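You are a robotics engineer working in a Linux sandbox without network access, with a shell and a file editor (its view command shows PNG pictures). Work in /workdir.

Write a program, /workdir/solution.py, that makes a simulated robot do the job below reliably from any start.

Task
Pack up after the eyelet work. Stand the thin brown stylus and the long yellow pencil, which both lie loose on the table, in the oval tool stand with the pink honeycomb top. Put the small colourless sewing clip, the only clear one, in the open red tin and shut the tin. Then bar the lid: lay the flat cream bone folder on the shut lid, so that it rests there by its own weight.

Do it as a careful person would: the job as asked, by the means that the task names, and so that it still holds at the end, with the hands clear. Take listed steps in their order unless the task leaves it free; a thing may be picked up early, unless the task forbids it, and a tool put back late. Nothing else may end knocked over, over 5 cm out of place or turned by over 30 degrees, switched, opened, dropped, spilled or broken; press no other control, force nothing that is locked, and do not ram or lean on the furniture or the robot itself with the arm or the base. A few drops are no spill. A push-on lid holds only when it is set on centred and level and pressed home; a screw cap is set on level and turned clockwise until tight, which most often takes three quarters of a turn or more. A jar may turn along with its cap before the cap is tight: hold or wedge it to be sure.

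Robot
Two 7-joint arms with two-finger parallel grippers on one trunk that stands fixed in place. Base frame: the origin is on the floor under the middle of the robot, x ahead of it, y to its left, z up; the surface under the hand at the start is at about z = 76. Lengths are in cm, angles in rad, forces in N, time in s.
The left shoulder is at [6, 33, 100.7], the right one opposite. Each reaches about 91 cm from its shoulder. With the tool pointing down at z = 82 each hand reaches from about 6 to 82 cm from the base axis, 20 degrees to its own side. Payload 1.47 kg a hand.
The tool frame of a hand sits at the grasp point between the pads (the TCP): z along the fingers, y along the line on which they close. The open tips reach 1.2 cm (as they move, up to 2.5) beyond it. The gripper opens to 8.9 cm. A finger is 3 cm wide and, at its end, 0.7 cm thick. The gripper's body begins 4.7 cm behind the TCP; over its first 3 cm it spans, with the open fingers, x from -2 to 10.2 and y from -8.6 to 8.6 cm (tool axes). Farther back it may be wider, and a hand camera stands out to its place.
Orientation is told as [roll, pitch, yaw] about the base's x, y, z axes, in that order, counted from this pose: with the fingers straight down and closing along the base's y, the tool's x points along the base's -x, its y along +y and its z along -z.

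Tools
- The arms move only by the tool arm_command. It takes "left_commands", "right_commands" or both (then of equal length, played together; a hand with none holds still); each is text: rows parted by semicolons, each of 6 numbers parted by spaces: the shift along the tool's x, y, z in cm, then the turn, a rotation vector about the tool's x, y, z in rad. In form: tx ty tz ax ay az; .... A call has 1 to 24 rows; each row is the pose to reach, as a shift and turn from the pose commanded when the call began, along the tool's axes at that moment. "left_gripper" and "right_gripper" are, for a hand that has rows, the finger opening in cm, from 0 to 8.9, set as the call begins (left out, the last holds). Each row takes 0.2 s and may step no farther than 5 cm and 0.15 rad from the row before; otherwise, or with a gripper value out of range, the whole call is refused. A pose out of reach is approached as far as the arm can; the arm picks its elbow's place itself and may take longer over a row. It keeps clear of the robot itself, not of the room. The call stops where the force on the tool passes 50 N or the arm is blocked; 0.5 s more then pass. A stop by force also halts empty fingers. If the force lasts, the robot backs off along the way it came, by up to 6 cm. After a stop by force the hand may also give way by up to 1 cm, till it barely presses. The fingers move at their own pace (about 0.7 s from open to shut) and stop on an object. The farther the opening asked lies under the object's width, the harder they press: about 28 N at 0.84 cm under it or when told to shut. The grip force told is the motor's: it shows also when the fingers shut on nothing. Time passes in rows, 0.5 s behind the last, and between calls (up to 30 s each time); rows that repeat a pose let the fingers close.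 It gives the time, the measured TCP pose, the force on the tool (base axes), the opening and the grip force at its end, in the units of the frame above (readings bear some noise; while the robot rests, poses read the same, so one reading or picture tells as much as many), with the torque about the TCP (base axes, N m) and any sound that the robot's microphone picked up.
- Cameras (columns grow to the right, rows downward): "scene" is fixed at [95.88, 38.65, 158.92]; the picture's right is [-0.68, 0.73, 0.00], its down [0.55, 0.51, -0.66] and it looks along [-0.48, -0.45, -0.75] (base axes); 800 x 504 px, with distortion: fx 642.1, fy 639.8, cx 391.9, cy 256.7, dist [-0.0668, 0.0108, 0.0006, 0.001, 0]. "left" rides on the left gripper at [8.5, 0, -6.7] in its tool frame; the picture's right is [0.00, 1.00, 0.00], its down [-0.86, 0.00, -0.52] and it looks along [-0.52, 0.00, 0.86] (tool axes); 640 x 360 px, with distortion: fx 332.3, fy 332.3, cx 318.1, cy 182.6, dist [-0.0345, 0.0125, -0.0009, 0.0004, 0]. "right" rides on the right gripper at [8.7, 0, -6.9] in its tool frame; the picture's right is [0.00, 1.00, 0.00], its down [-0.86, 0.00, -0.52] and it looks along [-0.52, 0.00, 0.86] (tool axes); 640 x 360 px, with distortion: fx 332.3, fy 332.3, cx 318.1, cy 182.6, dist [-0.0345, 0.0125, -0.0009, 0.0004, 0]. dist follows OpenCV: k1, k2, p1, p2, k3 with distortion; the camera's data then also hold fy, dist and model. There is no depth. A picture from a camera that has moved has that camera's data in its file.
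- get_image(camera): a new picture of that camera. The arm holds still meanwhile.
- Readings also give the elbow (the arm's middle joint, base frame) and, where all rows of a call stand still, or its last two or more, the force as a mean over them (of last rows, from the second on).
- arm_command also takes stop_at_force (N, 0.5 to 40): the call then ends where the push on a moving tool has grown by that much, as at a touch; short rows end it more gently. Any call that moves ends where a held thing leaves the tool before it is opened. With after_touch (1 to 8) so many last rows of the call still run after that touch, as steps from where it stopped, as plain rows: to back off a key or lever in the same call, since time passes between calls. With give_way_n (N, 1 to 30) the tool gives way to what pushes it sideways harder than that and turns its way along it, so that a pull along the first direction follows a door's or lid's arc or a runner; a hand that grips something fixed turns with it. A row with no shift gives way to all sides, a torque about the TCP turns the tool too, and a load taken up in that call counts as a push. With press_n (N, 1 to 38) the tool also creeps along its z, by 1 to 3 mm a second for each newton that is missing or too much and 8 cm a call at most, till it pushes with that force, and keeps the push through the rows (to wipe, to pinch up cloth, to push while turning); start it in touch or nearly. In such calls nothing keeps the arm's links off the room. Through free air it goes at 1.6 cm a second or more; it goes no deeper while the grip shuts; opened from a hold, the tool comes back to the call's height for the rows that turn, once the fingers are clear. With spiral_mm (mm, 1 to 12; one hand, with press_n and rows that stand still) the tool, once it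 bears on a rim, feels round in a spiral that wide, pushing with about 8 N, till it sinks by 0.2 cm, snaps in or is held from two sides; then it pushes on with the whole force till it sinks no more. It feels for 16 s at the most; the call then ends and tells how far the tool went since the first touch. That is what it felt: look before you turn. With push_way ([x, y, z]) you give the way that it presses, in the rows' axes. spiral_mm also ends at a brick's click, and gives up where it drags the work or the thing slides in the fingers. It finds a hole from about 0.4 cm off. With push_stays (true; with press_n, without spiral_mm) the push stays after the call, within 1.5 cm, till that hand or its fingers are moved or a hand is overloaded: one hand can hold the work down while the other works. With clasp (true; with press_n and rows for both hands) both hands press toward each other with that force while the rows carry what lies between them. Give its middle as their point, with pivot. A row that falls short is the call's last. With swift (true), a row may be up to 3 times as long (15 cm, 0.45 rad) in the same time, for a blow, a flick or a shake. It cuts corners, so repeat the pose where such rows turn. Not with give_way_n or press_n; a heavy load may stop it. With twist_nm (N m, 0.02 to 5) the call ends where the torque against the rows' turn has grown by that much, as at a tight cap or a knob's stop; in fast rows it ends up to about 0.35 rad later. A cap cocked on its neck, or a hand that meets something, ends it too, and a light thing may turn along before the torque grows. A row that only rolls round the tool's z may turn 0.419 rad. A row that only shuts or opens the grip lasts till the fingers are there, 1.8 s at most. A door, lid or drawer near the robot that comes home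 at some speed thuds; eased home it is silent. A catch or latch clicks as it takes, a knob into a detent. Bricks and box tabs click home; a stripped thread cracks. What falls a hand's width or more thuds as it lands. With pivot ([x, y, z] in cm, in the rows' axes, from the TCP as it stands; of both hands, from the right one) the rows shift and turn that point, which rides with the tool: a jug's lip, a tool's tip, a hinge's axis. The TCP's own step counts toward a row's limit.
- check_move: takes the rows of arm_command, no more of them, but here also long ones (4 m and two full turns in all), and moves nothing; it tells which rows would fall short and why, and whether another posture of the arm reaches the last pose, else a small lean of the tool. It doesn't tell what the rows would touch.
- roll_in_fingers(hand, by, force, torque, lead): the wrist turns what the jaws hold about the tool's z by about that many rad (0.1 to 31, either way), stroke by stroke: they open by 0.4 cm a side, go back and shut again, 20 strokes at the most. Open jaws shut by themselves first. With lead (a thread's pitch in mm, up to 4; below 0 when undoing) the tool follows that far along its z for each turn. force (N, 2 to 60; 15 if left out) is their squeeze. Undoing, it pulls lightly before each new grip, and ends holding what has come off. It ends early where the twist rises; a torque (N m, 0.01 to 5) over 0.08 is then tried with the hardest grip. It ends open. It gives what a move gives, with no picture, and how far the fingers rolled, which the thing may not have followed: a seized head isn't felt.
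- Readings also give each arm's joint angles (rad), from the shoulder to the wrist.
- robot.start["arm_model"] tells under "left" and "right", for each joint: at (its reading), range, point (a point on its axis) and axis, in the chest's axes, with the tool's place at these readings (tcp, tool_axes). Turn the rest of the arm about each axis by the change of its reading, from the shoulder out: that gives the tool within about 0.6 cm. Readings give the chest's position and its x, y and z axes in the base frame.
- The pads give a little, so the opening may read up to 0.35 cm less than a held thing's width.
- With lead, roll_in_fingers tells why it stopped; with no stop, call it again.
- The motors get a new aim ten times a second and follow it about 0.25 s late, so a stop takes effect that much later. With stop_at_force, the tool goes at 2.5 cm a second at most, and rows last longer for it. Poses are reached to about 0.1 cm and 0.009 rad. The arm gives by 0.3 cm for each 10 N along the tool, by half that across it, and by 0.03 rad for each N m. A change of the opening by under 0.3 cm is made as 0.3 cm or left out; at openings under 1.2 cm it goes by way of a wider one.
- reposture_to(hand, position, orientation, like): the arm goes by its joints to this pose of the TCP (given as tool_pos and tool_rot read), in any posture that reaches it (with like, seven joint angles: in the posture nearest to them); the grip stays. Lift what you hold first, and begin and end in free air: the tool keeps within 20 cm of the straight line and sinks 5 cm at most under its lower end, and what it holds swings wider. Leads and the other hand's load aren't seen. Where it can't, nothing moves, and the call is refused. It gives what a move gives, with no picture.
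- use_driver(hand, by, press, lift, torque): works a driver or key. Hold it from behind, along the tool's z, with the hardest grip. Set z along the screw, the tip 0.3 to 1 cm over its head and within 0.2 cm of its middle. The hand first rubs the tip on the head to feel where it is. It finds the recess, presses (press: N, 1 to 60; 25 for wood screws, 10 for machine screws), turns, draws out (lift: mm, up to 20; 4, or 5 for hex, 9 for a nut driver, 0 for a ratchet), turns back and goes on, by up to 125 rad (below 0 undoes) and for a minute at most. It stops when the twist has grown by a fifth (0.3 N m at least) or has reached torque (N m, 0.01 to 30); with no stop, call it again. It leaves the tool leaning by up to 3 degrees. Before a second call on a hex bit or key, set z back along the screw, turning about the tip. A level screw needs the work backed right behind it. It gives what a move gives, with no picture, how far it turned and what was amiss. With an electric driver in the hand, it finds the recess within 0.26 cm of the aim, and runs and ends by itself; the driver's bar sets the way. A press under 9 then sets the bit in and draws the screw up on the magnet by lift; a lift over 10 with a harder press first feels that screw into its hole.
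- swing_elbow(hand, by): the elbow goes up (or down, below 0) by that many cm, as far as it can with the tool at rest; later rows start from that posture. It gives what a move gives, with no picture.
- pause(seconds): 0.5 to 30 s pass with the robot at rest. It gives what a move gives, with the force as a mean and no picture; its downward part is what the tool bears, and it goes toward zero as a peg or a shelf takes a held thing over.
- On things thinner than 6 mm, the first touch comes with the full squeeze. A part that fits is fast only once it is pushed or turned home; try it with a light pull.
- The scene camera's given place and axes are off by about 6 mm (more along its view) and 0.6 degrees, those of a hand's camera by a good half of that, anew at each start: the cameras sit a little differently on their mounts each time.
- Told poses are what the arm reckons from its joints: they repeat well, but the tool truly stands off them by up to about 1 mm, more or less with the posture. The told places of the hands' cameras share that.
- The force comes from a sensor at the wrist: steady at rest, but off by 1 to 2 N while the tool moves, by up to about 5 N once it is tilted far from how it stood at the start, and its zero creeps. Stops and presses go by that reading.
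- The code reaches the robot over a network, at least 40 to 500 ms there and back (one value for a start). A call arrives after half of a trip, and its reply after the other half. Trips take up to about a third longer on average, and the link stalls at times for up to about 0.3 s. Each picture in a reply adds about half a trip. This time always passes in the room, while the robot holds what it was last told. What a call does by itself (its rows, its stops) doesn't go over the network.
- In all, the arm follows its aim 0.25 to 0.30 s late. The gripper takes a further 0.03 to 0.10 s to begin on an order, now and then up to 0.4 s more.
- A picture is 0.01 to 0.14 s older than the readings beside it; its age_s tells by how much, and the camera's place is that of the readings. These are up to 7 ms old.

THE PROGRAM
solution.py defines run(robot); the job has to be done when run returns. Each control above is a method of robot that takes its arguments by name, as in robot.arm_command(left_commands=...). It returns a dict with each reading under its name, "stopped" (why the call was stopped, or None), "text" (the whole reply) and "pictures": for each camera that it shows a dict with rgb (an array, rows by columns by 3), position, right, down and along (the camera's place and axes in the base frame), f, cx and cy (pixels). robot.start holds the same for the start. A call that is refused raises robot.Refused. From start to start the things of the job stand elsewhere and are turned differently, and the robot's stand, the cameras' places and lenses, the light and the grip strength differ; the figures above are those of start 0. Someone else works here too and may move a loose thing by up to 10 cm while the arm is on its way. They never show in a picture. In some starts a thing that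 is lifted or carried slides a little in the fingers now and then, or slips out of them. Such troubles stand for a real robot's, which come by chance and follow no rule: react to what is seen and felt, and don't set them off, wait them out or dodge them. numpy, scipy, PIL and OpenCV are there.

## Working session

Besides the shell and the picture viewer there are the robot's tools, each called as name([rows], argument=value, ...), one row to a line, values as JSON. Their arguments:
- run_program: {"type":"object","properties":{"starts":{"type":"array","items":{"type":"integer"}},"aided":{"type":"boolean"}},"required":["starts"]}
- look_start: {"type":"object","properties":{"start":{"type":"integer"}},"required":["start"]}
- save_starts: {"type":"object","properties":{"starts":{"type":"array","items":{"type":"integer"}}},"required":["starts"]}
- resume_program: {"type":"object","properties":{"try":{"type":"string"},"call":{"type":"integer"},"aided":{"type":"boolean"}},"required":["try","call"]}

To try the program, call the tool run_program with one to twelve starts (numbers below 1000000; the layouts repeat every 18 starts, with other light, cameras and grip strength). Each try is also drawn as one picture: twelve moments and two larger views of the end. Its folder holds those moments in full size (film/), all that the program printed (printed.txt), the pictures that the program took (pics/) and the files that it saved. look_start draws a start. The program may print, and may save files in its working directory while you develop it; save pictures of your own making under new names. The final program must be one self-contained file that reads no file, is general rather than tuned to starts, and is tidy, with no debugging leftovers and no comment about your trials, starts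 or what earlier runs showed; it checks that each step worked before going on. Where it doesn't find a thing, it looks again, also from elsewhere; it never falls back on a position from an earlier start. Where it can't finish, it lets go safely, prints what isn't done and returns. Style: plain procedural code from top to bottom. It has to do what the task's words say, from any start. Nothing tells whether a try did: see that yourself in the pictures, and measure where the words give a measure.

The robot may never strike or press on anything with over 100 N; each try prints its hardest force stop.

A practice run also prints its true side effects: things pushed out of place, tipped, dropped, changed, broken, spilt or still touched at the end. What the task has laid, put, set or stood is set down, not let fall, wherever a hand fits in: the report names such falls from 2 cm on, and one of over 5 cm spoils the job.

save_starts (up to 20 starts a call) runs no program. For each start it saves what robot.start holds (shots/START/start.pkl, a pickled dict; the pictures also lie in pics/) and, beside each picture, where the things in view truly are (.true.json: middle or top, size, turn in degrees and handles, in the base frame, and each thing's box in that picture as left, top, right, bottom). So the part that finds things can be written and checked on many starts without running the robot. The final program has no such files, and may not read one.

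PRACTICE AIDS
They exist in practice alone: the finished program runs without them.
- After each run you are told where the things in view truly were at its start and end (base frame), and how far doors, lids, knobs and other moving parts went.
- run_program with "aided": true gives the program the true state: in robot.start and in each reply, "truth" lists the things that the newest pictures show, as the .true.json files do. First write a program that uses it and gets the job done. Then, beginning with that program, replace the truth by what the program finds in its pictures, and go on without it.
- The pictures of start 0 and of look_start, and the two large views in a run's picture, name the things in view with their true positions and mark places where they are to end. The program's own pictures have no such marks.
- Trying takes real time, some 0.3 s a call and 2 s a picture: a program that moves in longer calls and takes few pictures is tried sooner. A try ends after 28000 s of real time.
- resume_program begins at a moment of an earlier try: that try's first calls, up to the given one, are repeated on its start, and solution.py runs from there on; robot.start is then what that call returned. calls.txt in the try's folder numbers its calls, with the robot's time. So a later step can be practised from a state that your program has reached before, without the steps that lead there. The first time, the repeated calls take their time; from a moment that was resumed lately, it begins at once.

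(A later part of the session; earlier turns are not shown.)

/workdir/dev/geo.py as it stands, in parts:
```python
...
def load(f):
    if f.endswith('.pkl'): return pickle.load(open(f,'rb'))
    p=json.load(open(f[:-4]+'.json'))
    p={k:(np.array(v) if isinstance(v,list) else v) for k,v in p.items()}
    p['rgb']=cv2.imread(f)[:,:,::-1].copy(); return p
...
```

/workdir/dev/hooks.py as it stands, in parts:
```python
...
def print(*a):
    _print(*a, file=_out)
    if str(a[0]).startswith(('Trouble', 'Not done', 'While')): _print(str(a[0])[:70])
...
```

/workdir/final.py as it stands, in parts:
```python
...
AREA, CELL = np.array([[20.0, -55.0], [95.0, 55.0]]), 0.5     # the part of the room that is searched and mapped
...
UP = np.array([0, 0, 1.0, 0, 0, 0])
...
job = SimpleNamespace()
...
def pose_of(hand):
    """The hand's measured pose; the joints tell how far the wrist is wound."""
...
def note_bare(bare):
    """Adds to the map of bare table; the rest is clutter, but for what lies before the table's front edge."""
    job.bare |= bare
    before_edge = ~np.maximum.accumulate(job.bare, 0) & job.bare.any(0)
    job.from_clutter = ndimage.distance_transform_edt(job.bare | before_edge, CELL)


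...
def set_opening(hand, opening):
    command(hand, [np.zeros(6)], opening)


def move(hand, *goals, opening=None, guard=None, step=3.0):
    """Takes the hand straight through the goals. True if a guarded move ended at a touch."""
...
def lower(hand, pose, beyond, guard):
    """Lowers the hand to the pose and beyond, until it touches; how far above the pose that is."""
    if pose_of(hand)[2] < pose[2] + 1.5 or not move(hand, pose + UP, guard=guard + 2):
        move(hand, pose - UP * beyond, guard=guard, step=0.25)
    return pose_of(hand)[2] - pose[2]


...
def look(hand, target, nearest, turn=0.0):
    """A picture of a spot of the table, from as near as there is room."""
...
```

```bash
cd /workdir && for s in 105 109; do echo "=== $s"; grep -n -E "MOVED|Trouble|Done|plan|pinch" runs/022_start$s/log.txt | tail -42 | cut -c1-200; done; ls runs/022_start105
```

```text
=== 105
59:    75.9 stand_rod/pinch/travel/move r 1 [ 43.53 -10.64  82.75   1.52   0.04   0.78] w 1.85 F [0.5, -0.4, -0.2]   
60:    77.8 stand_rod/pinch/lower/move r 1 [ 43.49 -10.7   79.87   1.52   0.04   0.79] w 1.85 F [0.5, -0.3, -0.4]   
61:    79.7 stand_rod/pinch/lower/move r 7 [ 43.57 -10.72  78.79   1.51   0.05   0.79] w 1.85 F [-0.1, -0.3, -0.2] stopped in row  
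63:    80.8 stand_rod/pinch/set_opening r 1 [ 43.57 -10.72  78.79   1.51   0.05   0.79] w 0.55 F [0.0, -0.1, -0.3]   
64:    82.3 stand_rod/pinch/move r 4 [ 43.55 -10.73  80.31   1.51   0.05   0.79] w 0.55 F [0.0, -0.4, -0.5]   ([43.8, -8.0, 77.8], -3.0, 90)
98:Done: stand the stylus in the stand
114:     plan ('right', (0, 0, 0), array([ 47.82, -22.06,   1.19]))
115:   144.5 stand_rod/lay_rod/pinch/travel/move r 2 [ 42.47 -31.78  82.51  -0.01   0.01   0.  ] w 2.04 F [0.0, -0.3, -0.5]   
116:   146.4 stand_rod/lay_rod/pinch/lower/move r 1 [ 42.41 -31.76  79.51   0.     0.     0.  ] w 2.04 F [0.4, -0.3, -0.4]   
117:   148.3 stand_rod/lay_rod/pinch/lower/move r 7 [ 42.43 -31.71  78.49  -0.     0.     0.  ] w 2.04 F [0.1, -0.4, 0.0] stopped in row  
119:   149.7 stand_rod/lay_rod/pinch/set_opening r 1 [ 42.42 -31.71  78.48  -0.     0.     0.  ] w 0.72 F [0.2, -0.2, -0.6]   
120:   151.2 stand_rod/lay_rod/pinch/move r 4 [ 42.4  -31.69  80.01  -0.     0.     0.  ] w 0.72 F [0.3, -0.2, -0.4]   ([42.5, -31.7, 77.9], -90.0, 90)
134:   171.2 stand_rod/pinch/travel/move r 14 [ 47.07 -23.92  87.55   1.18   0.3    0.72] w 2.04 F [0.2, -0.7, -0.4]   
135:   173.8 stand_rod/pinch/travel/move r 2 [ 47.01 -23.89  82.76   1.18   0.3    0.73] w 2.04 F [0.3, -0.5, -0.8]   
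136:   175.7 stand_rod/pinch/lower/move r 1 [ 47.08 -23.83  79.86   1.18   0.29   0.73] w 2.04 F [0.4, -0.1, -0.4]   
137:   177.6 stand_rod/pinch/lower/move r 7 [ 46.98 -23.87  78.81   1.17   0.3    0.72] w 2.04 F [0.1, -0.7, 0.3] stopped in row  
139:   178.7 stand_rod/pinch/set_opening r 1 [ 46.97 -23.86  78.8    1.17   0.3    0.72] w 0.72 F [0.1, -0.4, -0.5]   
140:   180.2 stand_rod/pinch/move r 4 [ 46.95 -23.86  80.28   1.17   0.3    0.72] w 0.72 F [0.1, -0.5, -0.5]   ([47.8, -22.0, 77.8], -22.0, 90)
174:Done: stand the pencil in the stand
188:     plan ('right', (0, 0, 0.15), array([56.89, -1.7 ,  1.57]))
189:   237.9 put_clip/pinch/travel/move r 1 [52.33  8.78 89.77  0.73  0.46  0.42] w 8.88 F [0.3, -0.6, -0.6]   
190:   241.0 put_clip/pinch/travel/move r 12 [55.8  12.16 89.83  1.57  0.    0.15] w 2.28 F [0.4, -0.2, -0.7]   
191:   244.5 put_clip/pinch/travel/move r 3 [55.77 12.15 82.61  1.58 -0.    0.15] w 2.28 F [0.5, -0.6, -0.4]   
192:   246.4 put_clip/pinch/lower/move r 1 [55.84 12.11 79.77  1.57  0.01  0.15] w 2.28 F [0.5, -0.7, 0.0]   
193:   248.4 put_clip/pinch/lower/move r 8 [55.81 12.22 78.66  1.57 -0.    0.15] w 2.28 F [0.5, -0.9, 0.6] stopped in row  
195:   249.5 put_clip/pinch/set_opening r 1 [55.81 12.23 78.68  1.57 -0.    0.15] w 1.01 F [0.7, -0.7, 0.7]   
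196:   251.1 put_clip/pinch/move r 4 [55.79 12.24 80.18  1.57 -0.    0.15] w 1.01 F [0.3, 0.0, -0.3]   ([55.8, 12.0, 77.8], -90.0, 1)
206:  MOVED sewing clip [57.1, -1.7, 77.5] -90.0 -> [56.7, -1.6, 76.4] -83.0 0
216:Done: put the clip in the tin
238:Done: shut the tin
245:     plan ('right', (np.float64(3.5), 3.141592653589793, 0.15), array([54.81, -0.11,  3.14]))
246:   312.1 lay_folder/pinch/travel/move r 1 [ 72.7  -26.63  93.69   0.1    0.71   0.06] w 8.83 F [0.5, -0.2, -0.2]   
247:   314.0 lay_folder/pinch/travel/move r 6 [ 75.22 -26.4   93.77   0.11   0.15   0.02] w 3.12 F [0.0, 0.0, -0.1]   
248:   319.0 lay_folder/pinch/travel/move r 4 [ 75.18 -26.46  82.86   0.1    0.15   0.02] w 3.12 F [0.3, -0.5, 0.1]   
249:   320.9 lay_folder/pinch/lower/move r 1 [ 75.2  -26.44  79.88   0.1    0.15   0.02] w 3.12 F [0.1, -0.6, -0.2]   
250:   323.0 lay_folder/pinch/lower/move r 7 [ 75.24 -26.42  78.78   0.11   0.15   0.02] w 3.12 F [0.1, -0.6, 0.6] stopped in row  
252:   324.6 lay_folder/pinch/set_opening r 1 [ 75.24 -26.42  78.81   0.11   0.15   0.02] w 2.45 F [0.0, -0.4, 0.1]   
253:   326.3 lay_folder/pinch/set_opening r 1 [ 75.25 -26.42  78.82   0.11   0.15   0.02] w 2.09 F [0.4, 0.0, 1.9]  ['heard: thud, thud'] 
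254:   327.4 lay_folder/pinch/set_opening r 1 [ 75.18 -26.51  78.84   0.11   0.15   0.02] w 1.85 F [0.2, -0.3, 0.7]   
255:   328.5 lay_folder/pinch/set_opening r 1 [ 75.21 -26.41  78.84   0.11   0.15   0.02] w 1.85 F [0.4, -0.9, 0.3]   
256:   330.0 lay_folder/pinch/move r 4 [ 75.21 -26.48  80.29   0.11   0.15   0.02] w 1.85 F [0.3, -0.3, -0.3]   ([78.7, -26.2, 77.9], -174.0, 1)
274:Done: lay the folder on the lid
=== 109
187:   244.4 put_clip/pinch/travel/move l 1 [46.21 27.26 89.49 -0.14  0.2  -0.02] w 8.88 F [0.7, 0.1, -0.4]   
188:   248.8 put_clip/pinch/travel/move l 18 [45.93 27.09 89.33  1.63 -0.   -0.  ] w 2.31 F [0.7, -0.3, 0.1]   
189:   252.5 put_clip/pinch/travel/move l 3 [45.88 27.1  82.54  1.63 -0.   -0.  ] w 2.31 F [0.8, -0.2, 0.1]   
190:   254.5 put_clip/pinch/lower/move l 2 [45.95 27.09 79.5   1.62 -0.   -0.  ] w 2.31 F [0.8, -0.4, 0.0]   
191:   256.6 put_clip/pinch/lower/move l 7 [45.91 27.09 78.51  1.62 -0.   -0.  ] w 2.31 F [0.6, -0.2, 0.8] stopped in row  
193:   257.8 put_clip/pinch/set_opening l 1 [45.91 27.09 78.52  1.62 -0.   -0.  ] w 1.01 F [0.8, -0.2, 0.5]   
194:   259.4 put_clip/pinch/move l 4 [45.88 27.11 79.95  1.63 -0.   -0.  ] w 1.01 F [0.6, -0.2, -0.2]   ([45.9, 27.0, 77.8], -87.0, 0)
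204:  MOVED sewing clip [43.4, 13.5, 77.5] 127.0 -> [43.3, 13.5, 76.4] 127.0 0
214:Done: put the clip in the tin
233:Done: shut the tin
240:     plan ('right', (np.float64(3.5), 3.141592653589793, 0.15), array([44.82, 15.18,  3.93]))
241:   321.5 lay_folder/pinch/travel/move r 1 [ 63.68 -12.71  93.81   0.34   0.57   0.2 ] w 8.88 F [0.8, 0.0, 0.1]   
242:   323.5 lay_folder/pinch/travel/move r 6 [ 65.16 -11.4   93.81   0.11   0.15   0.02] w 3.15 F [0.5, 0.2, 0.3]   
243:   329.5 lay_folder/pinch/travel/move r 4 [ 65.21 -11.35  82.89   0.12   0.15   0.02] w 3.15 F [0.7, 0.1, 0.2]   
244:   331.5 lay_folder/pinch/lower/move r 1 [ 65.23 -11.44  79.89   0.11   0.15   0.02] w 3.15 F [0.6, 0.0, 0.1]   
245:   333.4 lay_folder/pinch/lower/move r 7 [ 65.21 -11.37  78.98   0.11   0.15   0.02] w 3.15 F [0.6, 0.2, 0.5] stopped in row  
247:   334.6 lay_folder/pinch/set_opening r 1 [ 65.21 -11.38  79.01   0.11   0.15   0.02] w 2.48 F [0.6, -0.4, 0.8]   
248:   336.4 lay_folder/pinch/set_opening r 1 [ 65.19 -11.27  79.01   0.11   0.15   0.02] w 2.08 F [0.7, 1.0, 1.9]  ['heard: thud, thud'] 
249:   338.1 lay_folder/pinch/set_opening r 1 [ 65.17 -11.32  79.01   0.11   0.15   0.02] w 1.76 F [0.6, 0.1, 2.1]   
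250:   339.5 lay_folder/pinch/set_opening r 1 [ 65.28 -11.1   79.57   0.11   0.15   0.02] w 0.84 F [-1.5, 0.7, 8.9]   
251:   341.7 lay_folder/pinch/set_opening r 1 [ 65.23 -11.04  79.8    0.11   0.15   0.02] w 3.19 F [0.8, -0.1, -0.1]   
252:Trouble: the fingers didn't get the folder
267:     plan ('right', (np.float64(0.5), 3.141592653589793, 0.15), array([44.82, 15.04,  3.93]))
268:   362.2 lay_folder/pinch/travel/move r 1 [ 63.9  -12.72  93.79   0.34   0.57   0.2 ] w 8.88 F [0.8, -0.3, 0.2]   
269:   364.2 lay_folder/pinch/travel/move r 6 [67.97 -9.62 93.88  0.2   0.15  0.03] w 3.15 F [0.2, -0.2, 0.0]   
270:   369.4 lay_folder/pinch/travel/move r 4 [67.89 -9.7  82.82  0.2   0.14  0.03] w 3.15 F [0.7, -0.2, 0.0]   
271:  MOVED bone folder [68.4, -9.7, 76.6] -169.0 -> [68.2, -9.0, 76.5] -161.0 5
272:   371.4 lay_folder/pinch/lower/move r 1 [68.02 -9.69 79.89  0.2   0.14  0.03] w 3.15 F [0.9, -0.3, 0.3]   
273:   373.1 lay_folder/pinch/lower/move r 7 [68.02 -9.62 79.23  0.2   0.14  0.04] w 3.15 F [0.5, 0.0, 0.1] stopped in row  
275:Trouble: a finger met something beside the folder
290:     plan ('right', (np.float64(-1.0), 0, 0.15), array([44.83, 15.04,  7.07]))
291:   394.6 lay_folder/pinch/travel/move r 1 [ 63.63 -11.46  93.79   0.36   0.57   0.22] w 8.84 F [0.7, -0.4, 0.1]   
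292:   396.7 lay_folder/pinch/travel/move r 6 [67.51 -8.61 93.77  0.41  0.14  0.06] w 3.13 F [0.7, -0.1, 0.0]   
293:   401.8 lay_folder/pinch/travel/move r 4 [67.52 -8.74 82.9   0.41  0.13  0.06] w 3.13 F [0.6, -0.1, 0.0]   
294:   403.8 lay_folder/pinch/lower/move r 1 [67.46 -8.62 79.95  0.42  0.14  0.06] w 3.13 F [0.6, 0.0, -0.1]   
295:   405.8 lay_folder/pinch/lower/move r 7 [67.61 -8.72 78.96  0.41  0.14  0.06] w 3.13 F [0.7, -0.2, 0.5] stopped in row  
297:   407.0 lay_folder/pinch/set_opening r 1 [67.5  -8.65 78.99  0.41  0.14  0.06] w 2.44 F [0.7, -0.2, 0.4]   
298:   408.0 lay_folder/pinch/set_opening r 1 [67.5  -8.65 79.    0.41  0.14  0.06] w 2.12 F [0.7, -0.4, 0.3]   
299:   409.6 lay_folder/pinch/set_opening r 1 [67.53 -8.67 79.    0.41  0.14  0.06] w 1.85 F [1.3, -0.9, 2.2]   
300:   410.8 lay_folder/pinch/set_opening r 1 [67.52 -8.66 79.    0.41  0.14  0.06] w 1.85 F [0.9, -0.6, 2.5]   
301:   412.4 lay_folder/pinch/move r 4 [67.52 -8.64 80.44  0.41  0.14  0.06] w 1.85 F [0.7, -0.3, -0.2]   ([68.1, -8.4, 77.9], -157.0, 0)
320:Done: lay the folder on the lid
calls.txt
film
film.png
log.txt
p01_survey-look.pkl
p02_survey-look.pkl
p03_survey-look.pkl
p04_stand_rod-find-look.pkl
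p05_stand_rod-find-look.pkl
p06_stand_rod-find-look.pkl
p07_stand_rod-raise_rod-gauge_rod.pkl
p08_stand_rod-insert_rod.pkl
p09_rod_stands.pkl
p10_rod_stands.pkl
p11_stand_rod-find-look.pkl
p12_stand_rod-find-look.pkl
p13_stand_rod-find-look.pkl
p14_stand_rod-raise_rod-gauge_rod.pkl
p15_stand_rod-insert_rod.pkl
p16_rod_stands.pkl
p17_rod_stands.pkl
p18_put_clip-find-look.pkl
p19_put_clip-find-look.pkl
p20_put_clip-follow.pkl
p21_clip_in_tin-find-look.pkl
p22_shut_tin-find-look.pkl
p23_tin_is_shut-look.pkl
p24_lay_folder-find-look.pkl
p25_lay_folder-follow.pkl
p26_folder_on_lid-look.pkl
pics
printed.txt
solution.py
```

```bash
cd /workdir && cat dev/t20.py; cat dev/show.py; cat dev/lib.py; grep -n "" runs/022_start105/calls.txt | sed -n '150,200p' | cut -c1-160
```

```text
exec(open('dev/lib.py').read())
ims=[]
for f in sys.argv[1:]:
    pic=new(f); T=pic['T'].get('bone folder')
    p=recognise(pic,'folder',np.array(T['centre']),11)
    print(p,T)
    a,b=grid(9,5,0.02)
    px=project(pic,on_thing(p,a,b,TABLE+0.45))
    im=np.stack([sample(pic['rgb'][...,c].astype(np.float32),px) for c in (2,1,0)],-1).transpose(1,0,2).astype(np.uint8).copy()
    for k in range(-8,9):
        cv2.line(im,(450+k*50,0),(450+k*50,500),(0,255,0) if k else (0,0,255),1); cv2.putText(im,str(k),(452+k*50,12),0,0.4,(0,255,255),1)
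    for k in range(-4,5):
        cv2.line(im,(0,250+k*50),(900,250+k*50),(0,255,0) if k else (0,0,255),1); cv2.putText(im,str(k),(2,248+k*50),0,0.4,(0,255,255),1)
    ims.append(im)
cv2.imwrite('/tmp/a.png',np.vstack(ims))
# show.py out cols scale crop(x0,y0,x1,y1|-) files...
import sys,pickle,cv2,numpy as np
out,cols,scale,crop=sys.argv[1],int(sys.argv[2]),float(sys.argv[3]),sys.argv[4]
ims=[]
for f in sys.argv[5:]:
    im=cv2.imdecode(pickle.load(open(f,'rb'))['raw']['rgb'],1)[:,:,::-1]
    if crop!='-':
        x0,y0,x1,y1=map(int,crop.split(',')); im=im[y0:y1,x0:x1]
    im=cv2.resize(np.ascontiguousarray(im),None,fx=scale,fy=scale,interpolation=cv2.INTER_CUBIC if scale>1 else cv2.INTER_AREA)
    p=f.split('/'); cv2.putText(im,p[-2]+' '+p[-1][:22],(3,12),0,0.4,(0,255,255),1); ims.append(im)
while len(ims)%cols: ims.append(ims[0]*0)
cv2.imwrite(out,np.vstack([np.hstack(ims[i:i+cols]) for i in range(0,len(ims),cols)]))
import sys; sys.path.insert(0,'dev')
from geo import load, rect
import json,pickle,time,glob
exec(''.join(open('src/'+f).read() for f in('a_head.py','b_vision.py','c_motion.py','d_steps.py')))
np.set_printoptions(precision=2,suppress=True,linewidth=170)
R0=np.diag([-1.,1,-1])
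def shot(p,h,last=None):
    l=last or p['last']; return p,np.array(l[h+'_tool_pos']),Rotation.from_euler('xyz',l[h+'_tool_rot']).as_matrix()@R0,l[h+'_width']
def old(n,h,run='005_start0'):
    st=pickle.load(open('shots/0/start.pkl','rb'))
    p,tcp,ax,w=shot(load(f'runs/{run}/{n}.pkl'),h); job.now=p['last']
    return prepare(p,np.median(log_colours(st['pictures'][h]['rgb']).reshape(-1,3),0),{'right':np.array([0.5,-0.118,-0.59]),'left':np.array([0.716,-0.088,-0.92])}[h],tcp,ax,w)
def new(f):
    d=pickle.load(open(f,'rb')); raw=dict(d['raw'],rgb=cv2.imdecode(d['raw']['rgb'],1))
    pic=prepare(raw,d['colour'],d['offset'],d['pose'][:3],hand_axes(d['pose']),d['opening']); pic['d']=d
    pic['T']={t['name']:t for t in d['truth'] or []}
    return pic
150:150 320.9 s arm_command
151:151 323.0 s arm_command
152:152 324.6 s arm_command
153:153 326.3 s arm_command
154:154 327.4 s arm_command
155:155 328.5 s arm_command
156:156 330.0 s arm_command
157:157 331.6 s arm_command
158:158 335.6 s arm_command
159:159 335.8 s get_image
160:160 337.8 s arm_command
161:161 338.9 s arm_command
162:162 340.9 s arm_command
163:163 342.0 s arm_command
164:164 343.6 s arm_command
165:165 346.2 s arm_command
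166:166 346.4 s get_image
167:167 348.3 s arm_command
168:168 351.6 s arm_command
```

```bash
cd /workdir && python - <<'E'
import pickle
d=pickle.load(open('runs/022_start105/p24_lay_folder-find-look.pkl','rb'))
for t in d['truth']:
    print({k:v for k,v in t.items() if k!='box'})
E
```

```text
{'name': 'pencil', 'centre': [60.0, -20.9, 83.9], 'size': [0.7, 0.7, 15.0], 'yaw': 158.0, 'tilt': 4, 'foot_top_z': [76.4, 91.4]}
{'name': 'tool stand', 'centre': [60.0, -18.0, 77.7], 'size': [10.3, 5.4, 3.4], 'yaw': -90.0, 'tilt': 0, 'foot_top_z': [76.0, 79.4]}
{'name': 'embossing stylus', 'centre': [60.1, -15.4, 82.9], 'size': [0.6, 0.6, 13.0], 'yaw': -177.0, 'tilt': 5, 'foot_top_z': [76.4, 89.4]}
{'name': 'sewing clip', 'centre': [56.7, -1.8, 76.7], 'size': [2.7, 1.0, 0.6], 'yaw': -83.0, 'tilt': 14, 'foot_top_z': [76.1, 77.3]}
{'name': 'eyelet tin', 'centre': [55.0, 0.0, 76.5], 'size': [7.4, 6.5, 1.0], 'yaw': -90.0, 'tilt': 0, 'foot_top_z': [76.0, 77.0]}
{'name': 'tin lid', 'centre': [55.0, 0.0, 77.2], 'handles': [[55.0, -3.7, 77.3]], 'moves': 'turns', 'axis': [-1.0, 0.0, 0.0], 'pivot': [55.0, 3.7, 77.1], 'now': 1.1, 'shut_open': [0.0, 115.0]}
{'name': 'bone folder', 'centre': [78.6, -26.1, 76.5], 'size': [14.5, 1.8, 0.6], 'yaw': -174.0, 'tilt': 0, 'foot_top_z': [76.2, 76.8]}
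{'name': 'pear card', 'centre': [77.5, -31.8, 77.6], 'size': [9.0, 7.2, 0.0], 'yaw': 23.0, 'tilt': 22, 'foot_top_z': [76.2, 79.0]}
{'name': 'offcut card', 'centre': [77.9, -37.1, 76.0], 'size': [3.5, 2.3, 0.0], 'yaw': 19.0, 'tilt': 0, 'foot_top_z': [76.0, 76.0]}
{'name': 'punch pliers', 'centre': [86.3, -34.7, 77.5], 'size': [19.2, 6.8, 2.2], 'yaw': 22.0, 'tilt': 2, 'foot_top_z': [76.2, 78.8]}
{'name': 'offcut card', 'centre': [87.7, -22.2, 76.4], 'size': [7.2, 4.0, 0.0], 'yaw': 154.0, 'tilt': 0, 'foot_top_z': [76.4, 76.4]}
{'name': 'offcut card', 'centre': [87.9, -22.5, 76.4], 'size': [6.8, 4.2, 0.0], 'yaw': 153.0, 'tilt': 0, 'foot_top_z': [76.3, 76.4]}
{'name': 'luggage tag', 'centre': [87.5, -32.7, 76.3], 'size': [13.7, 6.8, 0.0], 'yaw': 178.0, 'tilt': 2, 'foot_top_z': [76.2, 76.4]}
{'name': 'glue bottle', 'centre': [80.1, -8.6, 78.2], 'size': [3.8, 3.8, 14.8], 'yaw': 146.0, 'tilt': 89, 'foot_top_z': [76.2, 80.3]}
{'name': 'offcut card', 'centre': [89.6, -25.6, 76.5], 'size': [4.1, 3.0, 0.0], 'yaw': -172.0, 'tilt': 1, 'foot_top_z': [76.4, 76.5]}
{'name': 'luggage tag', 'centre': [88.6, -33.4, 76.4], 'size': [13.9, 6.8, 0.0], 'yaw': 159.0, 'tilt': 2, 'foot_top_z': [76.2, 76.6]}
```

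```bash
cd /workdir && python dev/t20.py runs/022_start105/p24_lay_folder-find-look.pkl && python dev/show.py /tmp/b.png 1 1.6 - runs/022_start105/p24_lay_folder-find-look.pkl
```

```text
[ 78.35 -26.12   3.24] {'name': 'bone folder', 'centre': [78.6, -26.1, 76.5], 'size': [14.5, 1.8, 0.6], 'yaw': -174.0, 'tilt': 0, 'foot_top_z': [76.2, 76.8]}
```

View /tmp/a.png

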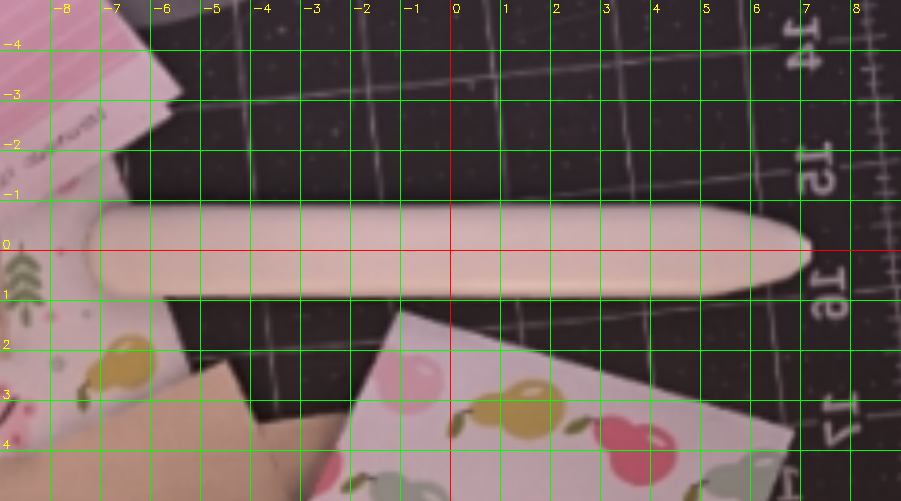

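View /tmp/b.png

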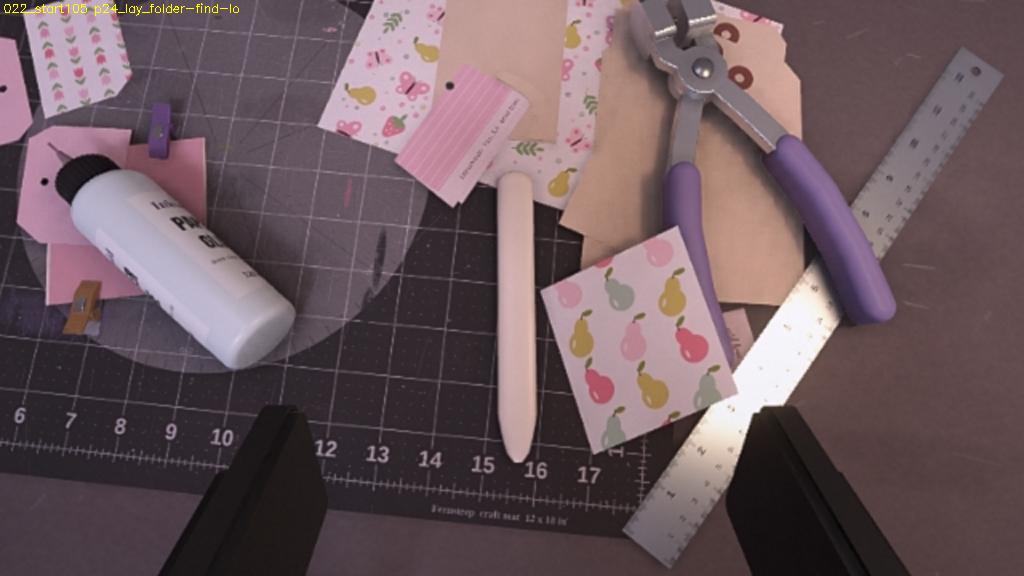

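```bash
cd /workdir && ls runs/022_start105/film runs/022_start105/pics | head -40; for s in 100 101 102 103 104 106 107 108 111 113; do echo "=== $s"; grep -E "plan|lay_folder/pinch/(lower|set_op)|Trouble" runs/022_start$s/log.txt | sed -n '/3.5\|lay_folder/,$p' | grep -A30 -E "plan.*np.float64" | cut -c1-150 | sed 's/lay_folder.pinch.//' | head -8; done
```

```text
runs/022_start105/film:
00_0s.png
01_19s.png
02_57s.png
03_76s.png
04_94s.png
05_113s.png
06_150s.png
07_182s.png
08_216s.png
09_259s.png
10_307s.png
11_352s.png

runs/022_start105/pics:
000_left.json
000_left.png
000_right.json
000_right.png
000_scene.json
000_scene.png
007_left.json
007_left.png
011_right.json
011_right.png
013_right.json
013_right.png
016_right.json
016_right.png
018_right.json
018_right.png
035_right.json
035_right.png
051_right.json
051_right.png
056_right.json
056_right.png
065_right.json
065_right.png
069_right.json
=== 100
     plan ('right', (np.float64(3.5), 3.141592653589793, 0.45), array([59.83, 14.94,  3.92]))
   350.9 lower/move r 2 [ 79.77 -11.53  80.14   0.1    0.45   0.05] w 3.16 F [-0.1, 0.5, -0.2]   
   353.1 lower/move r 7 [ 79.72 -11.59  79.     0.1    0.45   0.05] w 3.16 F [-0.2, 0.5, 0.3] stopped in row  
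   354.4 set_opening r 1 [ 79.72 -11.6   79.03   0.1    0.45   0.05] w 2.48 F [0.2, -0.1, 0.5]   
   356.2 set_opening r 1 [ 79.71 -11.56  79.04   0.1    0.44   0.05] w 2.12 F [-0.1, 0.7, 0.5]   
   357.8 set_opening r 1 [ 79.71 -11.56  79.05   0.1    0.44   0.05] w 1.85 F [-0.1, 0.5, 0.4]   
   359.1 set_opening r 1 [ 79.73 -11.56  79.05   0.1    0.44   0.05] w 1.85 F [0.2, 0.2, 2.0]   
Trouble: the folder slipped out of the fingers
=== 101
     plan ('right', (np.float64(-3.5), 0, 0.15), array([49.98,  9.87,  7.08]))
   309.6 lower/move r 1 [ 70.45 -16.44  79.9    0.12   0.14   0.02] w 3.16 F [0.9, 0.0, 0.5]   
   311.6 lower/move r 7 [ 70.48 -16.42  78.96   0.11   0.15   0.02] w 3.16 F [-0.1, -0.2, 0.9] stopped in row  
   313.3 set_opening r 1 [ 70.49 -16.46  79.     0.11   0.15   0.02] w 2.48 F [-0.1, -0.1, 0.9]   
   315.0 set_opening r 1 [ 70.43 -16.45  79.     0.11   0.15   0.02] w 2.11 F [1.0, 0.1, 2.5]   
   316.6 set_opening r 1 [ 70.47 -16.38  79.01   0.11   0.15   0.02] w 1.83 F [-0.2, 0.0, 1.5] stopped in row  
Trouble: stopped in row 1 (right hand): the held thing left the tool; the commanded pose is now the measured one
     plan ('right', (np.float64(-3.0), 3.141592653589793, 0.3), array([49.95,  9.85,  3.15]))
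=== 102
     plan ('right', (np.float64(-3.5), 0, 0.3), array([60.06, -0.05,  6.28]))
   400.9 lower/move r 1 [ 80.06 -26.29  80.03   0.11   0.3    0.04] w 3.16 F [0.0, -0.1, -0.2]   
   403.0 lower/move r 7 [ 80.06 -26.32  79.01   0.11   0.3    0.04] w 3.16 F [-0.1, -0.1, 0.1] stopped in row  
   404.4 set_opening r 1 [ 80.06 -26.33  79.04   0.11   0.3    0.04] w 2.48 F [0.1, -0.3, 0.4]   
   406.4 set_opening r 1 [ 80.11 -26.27  79.05   0.11   0.3    0.04] w 2.12 F [-0.1, -0.1, -0.1]   
   407.6 set_opening r 1 [ 80.11 -26.28  79.06   0.11   0.3    0.04] w 1.84 F [-0.1, -0.3, -0.1]   
   409.1 set_opening r 1 [ 80.15 -26.24  79.06   0.11   0.3    0.04] w 1.84 F [0.3, 0.0, 1.5]   
=== 103
     plan ('right', (np.float64(3.5), 3.141592653589793, 0.3), array([60.13, -0.2 ,  3.14]))
   317.6 lower/move r 1 [ 80.1  -26.6   80.1    0.1    0.3    0.03] w 3.15 F [-0.4, -1.0, 1.2]   
   319.4 lower/move r 7 [ 80.03 -26.58  79.15   0.1    0.3    0.03] w 3.15 F [-0.2, -0.6, 1.1] stopped in row  
   320.5 set_opening r 1 [ 80.04 -26.6   79.17   0.1    0.3    0.03] w 2.48 F [-0.1, -0.4, 1.3]   
   321.9 set_opening r 1 [ 80.04 -26.61  79.18   0.11   0.3    0.03] w 2.08 F [-0.2, -1.4, 1.3]   
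   322.8 set_opening r 1 [ 80.04 -26.6   79.19   0.11   0.3    0.03] w 1.85 F [0.0, -0.9, 0.9]   
   323.9 set_opening r 1 [ 80.05 -26.61  79.19   0.11   0.3    0.03] w 1.85 F [-0.3, -0.9, 2.7]   
=== 104
     plan ('right', (np.float64(3.5), 3.141592653589793, 0.15), array([44.79, -0.09,  3.14]))
   332.4 lower/move r 1 [ 65.3  -26.48  79.9    0.1    0.15   0.01] w 3.17 F [-0.8, 0.3, 0.1]   
   334.4 lower/move r 7 [ 65.34 -26.36  78.87   0.11   0.16   0.01] w 3.17 F [-0.8, 0.2, 0.6] stopped in row  
   335.5 set_opening r 1 [ 65.31 -26.42  78.92   0.11   0.16   0.01] w 2.48 F [-0.6, 0.6, 1.0]   
   337.3 set_opening r 1 [ 65.32 -26.46  78.92   0.11   0.16   0.01] w 2.12 F [0.1, -1.4, 2.6]   
   338.4 set_opening r 1 [ 65.28 -26.36  78.91   0.11   0.15   0.02] w 1.84 F [-1.1, 1.3, 2.3]   
   339.6 set_opening r 1 [ 65.29 -26.38  78.91   0.11   0.15   0.02] w 1.84 F [-0.7, 0.8, 2.6]   
=== 106
     plan ('right', (np.float64(3.5), 3.141592653589793, 0.15), array([50.01,  9.94,  3.93]))
   287.1 lower/move r 1 [ 70.14 -16.46  79.92   0.1    0.15   0.02] w 3.17 F [-0.2, -0.4, 0.2]   
   288.9 lower/move r 7 [ 70.12 -16.46  78.87   0.11   0.15   0.02] w 3.17 F [-0.1, -0.5, 0.5] stopped in row  
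   289.9 set_opening r 1 [ 70.12 -16.48  78.91   0.11   0.15   0.02] w 2.35 F [-0.5, -1.3, 1.1]   
   291.4 set_opening r 1 [ 70.11 -16.46  78.92   0.11   0.15   0.02] w 2.11 F [-0.3, -0.3, 0.5]   
   292.4 set_opening r 1 [ 70.11 -16.46  78.92   0.11   0.15   0.02] w 1.85 F [-0.3, -0.2, 0.2]   
   293.4 set_opening r 1 [ 70.12 -16.45  78.91   0.11   0.15   0.02] w 1.85 F [-0.5, -0.5, 2.3]   
Trouble: the folder slipped out of the fingers
=== 107
     plan ('right', (np.float64(3.5), 3.141592653589793, 0.15), array([44.92, -0.03,  3.14]))
   414.9 lower/move r 1 [ 65.22 -26.45  80.02   0.1    0.15   0.02] w 3.15 F [0.4, -0.2, 0.0]   
   417.0 lower/move r 8 [ 65.18 -26.5   78.93   0.1    0.15   0.02] w 3.15 F [-0.2, -0.2, 0.7] stopped in row  
   418.2 set_opening r 1 [ 65.19 -26.5   78.97   0.1    0.15   0.02] w 2.44 F [0.0, 0.4, 0.9]   
   420.0 set_opening r 1 [ 65.19 -26.53  78.98   0.1    0.15   0.01] w 2.12 F [0.2, -0.2, 0.3]   
   421.5 set_opening r 1 [ 65.2  -26.52  78.98   0.1    0.15   0.01] w 1.84 F [0.3, 0.1, 0.2]   
   422.7 set_opening r 1 [ 65.21 -26.52  78.98   0.1    0.15   0.02] w 1.84 F [0.2, -0.1, 2.4]   
=== 108
     plan ('right', (np.float64(3.5), 3.141592653589793, 0.15), array([54.99,  9.95,  3.14]))
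   331.0 lower/move r 2 [ 75.21 -16.45  79.89   0.1    0.15   0.02] w 3.16 F [0.3, 0.2, 0.2]   
   333.0 lower/move r 7 [ 75.25 -16.35  78.89   0.1    0.14   0.01] w 3.16 F [0.2, 0.2, 0.6] stopped in row  
   334.0 set_opening r 1 [ 75.24 -16.34  78.92   0.1    0.14   0.01] w 2.48 F [0.2, 0.3, 0.6]   
   335.1 set_opening r 1 [ 75.24 -16.34  78.94   0.1    0.14   0.01] w 1.84 F [0.1, 0.4, 0.5]   
   336.0 set_opening r 1 [ 75.24 -16.34  78.94   0.1    0.14   0.01] w 1.84 F [0.2, 0.3, 0.5]   
   337.1 set_opening r 1 [ 75.26 -16.34  78.93   0.1    0.14   0.02] w 1.84 F [0.5, 0.1, 2.3]   
=== 111
     plan ('right', (np.float64(3.5), 3.141592653589793, 0.15), array([44.9 , -0.06,  3.92]))
   350.0 lower/move r 1 [ 65.28 -26.46  80.01   0.11   0.15   0.01] w 3.17 F [0.2, -0.3, 0.2]   
   352.4 lower/move r 8 [ 65.28 -26.48  78.84   0.11   0.15   0.02] w 3.17 F [0.2, -0.6, 0.5] stopped in row  
   353.7 set_opening r 1 [ 65.28 -26.49  78.87   0.11   0.15   0.02] w 2.48 F [0.5, -1.1, 0.7]   
   355.5 set_opening r 1 [ 65.28 -26.45  78.88   0.11   0.15   0.02] w 2.12 F [0.8, 0.8, 1.7]   
   356.8 set_opening r 1 [ 65.25 -26.49  78.88   0.11   0.15   0.02] w 1.84 F [0.1, -0.6, 0.4]   
   358.1 set_opening r 1 [ 65.25 -26.49  78.88   0.11   0.15   0.02] w 1.84 F [0.5, -0.4, 0.0]   
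=== 113
     plan ('right', (np.float64(3.5), 3.141592653589793, 0.3), array([55.12, 19.81,  3.93]))
   332.1 lower/move r 1 [74.98 -6.66 80.08  0.1   0.3   0.03] w 3.17 F [-0.3, -0.3, -0.4]   
   334.1 lower/move r 7 [75.01 -6.67 79.    0.1   0.3   0.03] w 3.17 F [-0.7, -0.2, 0.0] stopped in row  
   335.2 set_opening r 1 [75.02 -6.66 79.04  0.1   0.3   0.03] w 2.39 F [0.2, -0.1, 0.3]   
   336.9 set_opening r 1 [75.06 -6.65 79.05  0.1   0.3   0.02] w 2.09 F [-0.6, -0.9, 1.4]   
   337.9 set_opening r 1 [75.03 -6.58 79.06  0.1   0.3   0.02] w 1.84 F [-0.1, 0.9, 1.8]   
   339.6 set_opening r 1 [74.99 -6.7  79.09  0.1   0.3   0.03] w 1.84 F [-0.2, 0.4, 1.9]   
```

```bash
cd /workdir && cat > dev/x6.py <<'E'

import pickle, sys
np.set_printoptions(precision=2, suppress=True, linewidth=200)
LAST = {}
def report(tag, r):
    o = []
    for t in r.get('truth') or []:
        if not (t['centre'][0] > FOLDER[0] - 9 and t['centre'][1] < FOLDER[1] + 12) or 'yaw' not in t: continue
        key = (t['name'], tuple(t['size']))
        v = np.r_[t['centre'], t['yaw'], t['tilt']]
        if key not in LAST: LAST[key] = v
        d = v - LAST[key]
        if np.abs(d[:3]).max() > 0.15 or np.abs(d[3:]).max() > 1.5 or (t["name"][:4] in ("bone", "pear") and np.abs(d).max() > 0.05): o.append('%s%s' % (t['name'][:9], np.round(d, 1).tolist()))
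        LAST[key] = v
    print(tag, round(r['t'],1), pose_of('right')[:3], r['right_width'], r['right_wrist_force'], 'thud' * r.get('text','').count('thud'), ' '.join(o))
_command = command
def command(hand, rows, opening=None, guard=None):
    try: return _command(hand, rows, opening, guard)
    finally: report('%d %s' % (len(rows), opening), job.now)
def setup(robot):
    job.robot, job.now = robot, dict(robot.start)
    job.places, job.standing, job.set_down = {'folder': FOLDER}, {}, {}
    job.load, job.busy, job.lid_home, job.attempt = None, 'right', False, 0
    job.bare = np.ones(np.round((AREA[1] - AREA[0]) / CELL).astype(int), bool); note_bare(job.bare)
    report('start', robot.start)
E
cat > dev/x6b.py <<'E'
FOLDER = np.array([78.6, -26.1, 3.24])
def run(robot):
    setup(robot)
    print([(t['name'], t['centre'], t.get('yaw'), t.get('tilt')) for t in robot.start['truth']])
    for w in (2.45, 2.12, 1.8, 0): set_opening('right', w)
    move('right', pose_of('right') + UP * 1.5, step=0.5)
E
cat final.py dev/x6.py dev/x6b.py > solution.py
```

```text
(no output)
```

resume_program(try="022_start105", call=151, aided=true)

```text
start 105: the program ran to its end; ended at 330 s after 5 calls; force stops 0; side effects: tag manila tipped; strip tipped; strip tipped; strip was pushed out of place; scrap manila was pushed out of place; strip was pushed out of place; picture: runs/023_start105/film.png
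truly, at the start (base frame, cm): pencil middle [42.5, -31.8, 76.4], turned -90.0 degrees; tool stand middle [60.0, -18.0, 77.7], turned -90.0 degrees; embossing stylus middle [41.0, -10.9, 76.3], turned -90.0 degrees; sewing clip middle [56.0, 12.0, 76.3], turned -90.0 degrees; eyelet tin middle [55.0, 0.0, 76.5], turned -90.0 degrees; tin lid middle [55.0, 5.4, 80.4], turned to 115.0 degrees (shut 0.0, open 115.0); bone folder middle [78.6, -26.1, 76.5], turned -174.0 degrees; clip jaw middle [56.0, 11.8, 76.6], turned to -0.0 degrees (shut 0.0, open 32.0); eyelet middle [53.8, 0.0, 76.3], turned -53.0 degrees; eyelet middle [55.0, 2.2, 76.3], turned -53.0 degrees; eyelet middle [55.9, 1.1, 76.3], turned -53.0 degrees; eyelet middle [55.7, -1.1, 76.3], turned -53.0 degrees; eyelet middle [55.3, -2.2, 76.3], turned -53.0 degrees
truly, at the end (base frame, cm): pencil middle [60.0, -20.9, 83.9], turned 158.0 degrees; tool stand middle [60.0, -18.0, 77.7], turned -90.0 degrees; embossing stylus middle [60.1, -15.4, 82.9], turned -177.0 degrees; sewing clip middle [56.7, -1.8, 76.7], turned -83.0 degrees; eyelet tin middle [55.0, 0.0, 76.5], turned -90.0 degrees; tin lid middle [55.0, 0.0, 77.2], turned to 1.1 degrees (shut 0.0, open 115.0); bone folder middle [78.7, -26.2, 77.9], turned -174.0 degrees; pear card middle [77.4, -31.5, 77.6], turned 22.0 degrees; punch pliers middle [86.3, -34.8, 77.6], turned 22.0 degrees; luggage tag middle [87.5, -32.7, 76.3], turned 178.0 degrees; offcut card middle [89.1, -24.1, 76.3], turned -64.0 degrees; luggage tag middle [88.6, -33.4, 76.5], turned 159.0 degrees; luggage tag middle [86.9, -37.1, 76.3], turned -179.0 degrees; luggage tag middle [89.8, -33.1, 76.3], turned 176.0 degrees; glue bottle middle [80.1, -8.6, 78.2],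 turned 146.0 degrees; patterned card middle [91.8, -27.2, 76.2], turned -104.0 degrees
truly, parts that move: tin lid turns from 0 (shut) to 115 (open) degrees: 115 at the start, 0.1 to 115 on the way, 1.1 at the end; clip jaw turns from 0 (shut) to 32 (open) degrees: -0 at the start, -0 to 2 on the way, -0 at the end; tag end turns from 0 (shut) to 80 (open) degrees: 0 at the start, 0 to 0 on the way, 0 at the end; tag end turns from 0 (shut) to 80 (open) degrees: 0 at the start, 0 to 0 on the way, 0 at the end; tag end turns from 0 (shut) to 80 (open) degrees: 0 at the start, 0 to 0 on the way, 0 at the end; clip jaw turns from 0 (shut) to 32 (open) degrees: -0 at the start, -0 to -0 on the way, -0 at the end; clip jaw turns from 0 (shut) to 32 (open) degrees: 2 at the start, 2 to 2 on the way, 2 at the end; booklet cover turns from 0 (shut) to 178 (open) degrees: -0 at the start, -0 to -0 on the way, -0 at the end
start 323.0 [ 75.26 -26.43  78.81] 3.12 [0.1, -0.6, 0.6]  
[('pencil', [60.0, -20.9, 83.9], 158.0, 4), ('tool stand', [60.0, -18.0, 77.7], -90.0, 0), ('embossing stylus', [60.1, -15.4, 82.9], -177.0, 5), ('sewing clip', [56.7, -1.8, 76.7], -83.0, 14), ('eyelet tin', [55.0, 0.0, 76.5], -90.0, 0), ('tin lid', [55.0, 0.0, 77.2], None, None), ('bone folder', [78.6, -26.1, 76.5], -174.0, 0), ('pear card', [77.5, -31.8, 77.6], 23.0, 22), ('offcut card', [77.9, -37.1, 76.0], 19.0, 0), ('punch pliers', [86.3, -34.7, 77.5], 22.0, 2), ('offcut card', [87.7, -22.2, 76.4], 154.0, 0), ('offcut card', [87.9, -22.5, 76.4], 153.0, 0), ('luggage tag', [87.5, -32.7, 76.3], 178.0, 2), ('offcut card', [89.6, -25.6, 76.5], -172.0, 1), ('luggage tag', [88.6, -33.4, 76.4], 159.0, 2), ('luggage tag', [86.9, -37.1, 76.3], -179.0, 3)]
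1 2.45 324.6 [ 75.26 -26.43  78.84] 2.45 [0.0, -0.4, 0.1]  
1 2.12 326.3 [ 75.27 -26.43  78.85] 2.09 [0.4, 0.0, 1.9] thudthud pear card[0.0, 0.2, 0.0, 0.0, 1.0] offcut ca[-0.5, 1.5, -0.1, 108.0, 1.0]
1 1.8 327.4 [ 75.16 -26.5   78.85] 1.85 [0.2, -0.3, 0.7]  bone fold[0.0, -0.1, 0.0, 0.0, 1.0] pear card[-0.1, 0.0, 0.0, -1.0, 0.0]
1 0 328.5 [ 75.23 -26.41  78.85] 1.85 [0.5, -0.8, 0.1]  bone fold[0.1, 0.1, 0.0, 0.0, 0.0]
4 None 330.0 [ 75.22 -26.49  80.27] 1.85 [0.3, -0.3, -0.3]  bone fold[0.0, -0.1, 1.4, 0.0, 0.0] pear card[0.0, 0.1, 0.0, 0.0, 0.0]
```

```bash
cd /workdir && ls shots | head -30; python - <<'E'
import json,glob
f=glob.glob('shots/0/pics/*scene.true.json') or glob.glob('shots/0/*scene*.true.json')
print(f)
d=json.load(open(f[0]))
ts=d if isinstance(d,list) else d.get('things',d)
for t in ts:
    print(t['name'],t.get('centre'),t.get('size'),t.get('yaw'),t.get('tilt'),t.get('foot_top_z'))
E
```

```text
0
1
10
11
12
13
14
15
16
17
2
3
4
5
6
7
8
9
['shots/0/pics/000_scene.true.json']
pencil [42.5, -21.8, 76.4] [0.7, 0.7, 15.0] -90.0 90 [76.0, 76.7]
tool stand [60.0, -8.0, 77.7] [10.3, 5.4, 3.4] -90.0 0 [76.0, 79.4]
embossing stylus [41.0, -0.9, 76.3] [0.6, 0.6, 13.0] -90.0 90 [76.0, 76.6]
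sewing clip [56.0, 22.0, 76.3] [2.7, 1.0, 0.6] -90.0 0 [76.0, 76.6]
eyelet tin [55.0, 10.0, 76.5] [7.4, 6.5, 1.0] -90.0 0 [76.0, 77.0]
tin lid [55.0, 15.4, 80.4] None None None None
bone folder [78.6, -16.1, 76.5] [14.5, 1.8, 0.6] -174.0 0 [76.2, 76.8]
clip jaw [56.0, 21.8, 76.6] None None None None
eyelet [55.0, 12.2, 76.3] [0.8, 0.8, 0.4] -53.0 0 [76.1, 76.6]
eyelet [53.8, 10.0, 76.3] [0.8, 0.8, 0.4] -53.0 0 [76.1, 76.6]
eyelet [55.9, 11.1, 76.3] [0.8, 0.8, 0.4] -53.0 0 [76.1, 76.6]
eyelet [55.7, 8.9, 76.3] [0.8, 0.8, 0.4] -53.0 0 [76.1, 76.6]
eyelet [55.3, 7.8, 76.3] [0.8, 0.8, 0.4] -53.0 0 [76.1, 76.6]
plain gift tag [68.3, 36.5, 76.0] [6.3, 3.7, 0.0] 121.0 0 [76.0, 76.0]
tag end [70.6, 37.9, 76.0] None None None None
```

```bash
cd /workdir && cat > dev/x6b.py <<'E'
FOLDER = np.array([78.6, -26.1, 3.24])
def run(robot):
    setup(robot)
    here = pose_of('right')
    move('right', here + UP * 0.15, step=0.5)
    for w in (2.45, 2.12, 2.45, 3.15): set_opening('right', w)
    # now the same drag on the mat, well clear of folder and card
    move('right', here + UP * 2)
    away = here + np.r_[-0.5, 5.0, 0, 0, 0, 0]
    move('right', away + UP * 2)
    lower('right', away, 0.7, 2)
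    for w in (2.45, 2.12, 1.8, 3.15): set_opening('right', w)
    move('right', pose_of('right') - UP * 0.1, step=0.5)
    for w in (2.45, 2.12, 1.8, 3.15): set_opening('right', w)
E
cat final.py dev/x6.py dev/x6b.py > solution.py
```

```text
(no output)
```

resume_program(try="022_start105", call=151, aided=true)

```text
start 105: the program ran to its end; ended at 346 s after 18 calls; force stops 0; side effects: mat is still touched; picture: runs/024_start105/film.png
truly, at the start (base frame, cm): pencil middle [42.5, -31.8, 76.4], turned -90.0 degrees; tool stand middle [60.0, -18.0, 77.7], turned -90.0 degrees; embossing stylus middle [41.0, -10.9, 76.3], turned -90.0 degrees; sewing clip middle [56.0, 12.0, 76.3], turned -90.0 degrees; eyelet tin middle [55.0, 0.0, 76.5], turned -90.0 degrees; tin lid middle [55.0, 5.4, 80.4], turned to 115.0 degrees (shut 0.0, open 115.0); bone folder middle [78.6, -26.1, 76.5], turned -174.0 degrees; clip jaw middle [56.0, 11.8, 76.6], turned to -0.0 degrees (shut 0.0, open 32.0); eyelet middle [53.8, 0.0, 76.3], turned -53.0 degrees; eyelet middle [55.0, 2.2, 76.3], turned -53.0 degrees; eyelet middle [55.9, 1.1, 76.3], turned -53.0 degrees; eyelet middle [55.7, -1.1, 76.3], turned -53.0 degrees; eyelet middle [55.3, -2.2, 76.3], turned -53.0 degrees
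truly, at the end (base frame, cm): pencil middle [60.0, -20.9, 83.9], turned 158.0 degrees; tool stand middle [60.0, -18.0, 77.7], turned -90.0 degrees; embossing stylus middle [60.1, -15.4, 82.9], turned -177.0 degrees; eyelet tin middle [55.0, 0.0, 76.5], turned -90.0 degrees; tin lid middle [55.0, 0.0, 77.2], turned to 1.1 degrees (shut 0.0, open 115.0); bone folder middle [78.6, -26.1, 76.5], turned -174.0 degrees; pear card middle [77.5, -31.8, 77.6], turned 23.0 degrees; glue bottle middle [80.1, -8.6, 78.2], turned 146.0 degrees; offcut card middle [87.7, -22.2, 76.4], turned 154.0 degrees; offcut card middle [87.9, -22.5, 76.4], turned 153.0 degrees; offcut card middle [89.6, -25.6, 76.5], turned -172.0 degrees; cutting mat middle [85.0, -10.0, 76.1], turned -90.0 degrees; punch pliers middle [86.3, -34.7, 77.5], turned 22.0 degrees; clip jaw middle [76.9, -4.8, 76.8], turned to 2.0 degrees (shut 0.0, open 32.0); sewing clip middle [76.7, -4.8, 76.5], turned 4.0 degrees; luggage tag middle [87.5, -32.7, 76.3], turned 178.0 degrees
truly, parts that move: tin lid turns from 0 (shut) to 115 (open) degrees: 115 at the start, 1.1 to 115 on the way, 1.1 at the end; clip jaw turns from 0 (shut) to 32 (open) degrees: -0 at the start, -0 to 2 on the way, 2 at the end
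start 323.0 [ 75.26 -26.43  78.81] 3.12 [0.1, -0.6, 0.6]  
1 None 323.9 [ 75.21 -26.4   78.88] 3.12 [0.2, -0.6, 0.1]  
1 2.45 325.0 [ 75.22 -26.4   78.89] 2.45 [0.1, -0.5, 0.1]  
1 2.12 326.5 [ 75.22 -26.39  78.89] 2.11 [0.1, -0.5, 0.0]  
1 2.45 327.9 [ 75.22 -26.39  78.89] 2.45 [0.1, -0.5, 0.1]  
1 3.15 329.1 [ 75.22 -26.39  78.89] 3.12 [0.0, -0.4, 0.0]  
1 None 330.2 [ 75.21 -26.49  80.83] 3.12 [0.5, -0.3, 0.2]  
2 None 331.3 [ 74.83 -21.52  80.88] 3.12 [0.4, -0.6, 0.1]  
1 None 332.4 [ 74.69 -21.33  79.74] 3.12 [0.2, -0.8, 0.0]  
7 None 334.3 [ 74.74 -21.39  78.79] 3.12 [0.1, -0.5, 0.6]  
1 2.45 336.0 [ 74.74 -21.41  78.82] 2.4 [0.1, -0.7, 0.5]  
1 2.12 337.3 [ 74.73 -21.4   78.83] 2.11 [0.2, -0.3, 0.1]  
1 1.8 338.7 [ 74.73 -21.4   78.83] 1.8 [0.2, -0.4, 0.0]  
1 3.15 339.8 [ 74.73 -21.4   78.83] 3.12 [0.3, -0.4, 0.0]  
1 None 340.8 [ 74.75 -21.4   78.79] 3.12 [-0.3, -0.5, 1.9]  
1 2.45 341.9 [ 74.77 -21.39  78.82] 2.33 [0.3, -0.6, 3.0]  
1 2.12 343.1 [ 74.77 -21.39  78.82] 2.04 [0.3, -0.5, 2.6]  
1 1.8 344.4 [ 74.81 -21.45  78.84] 1.8 [-0.3, -1.4, 2.9]  
1 3.15 345.6 [ 74.81 -21.52  78.8 ] 3.12 [-0.6, -2.0, 2.9]
```

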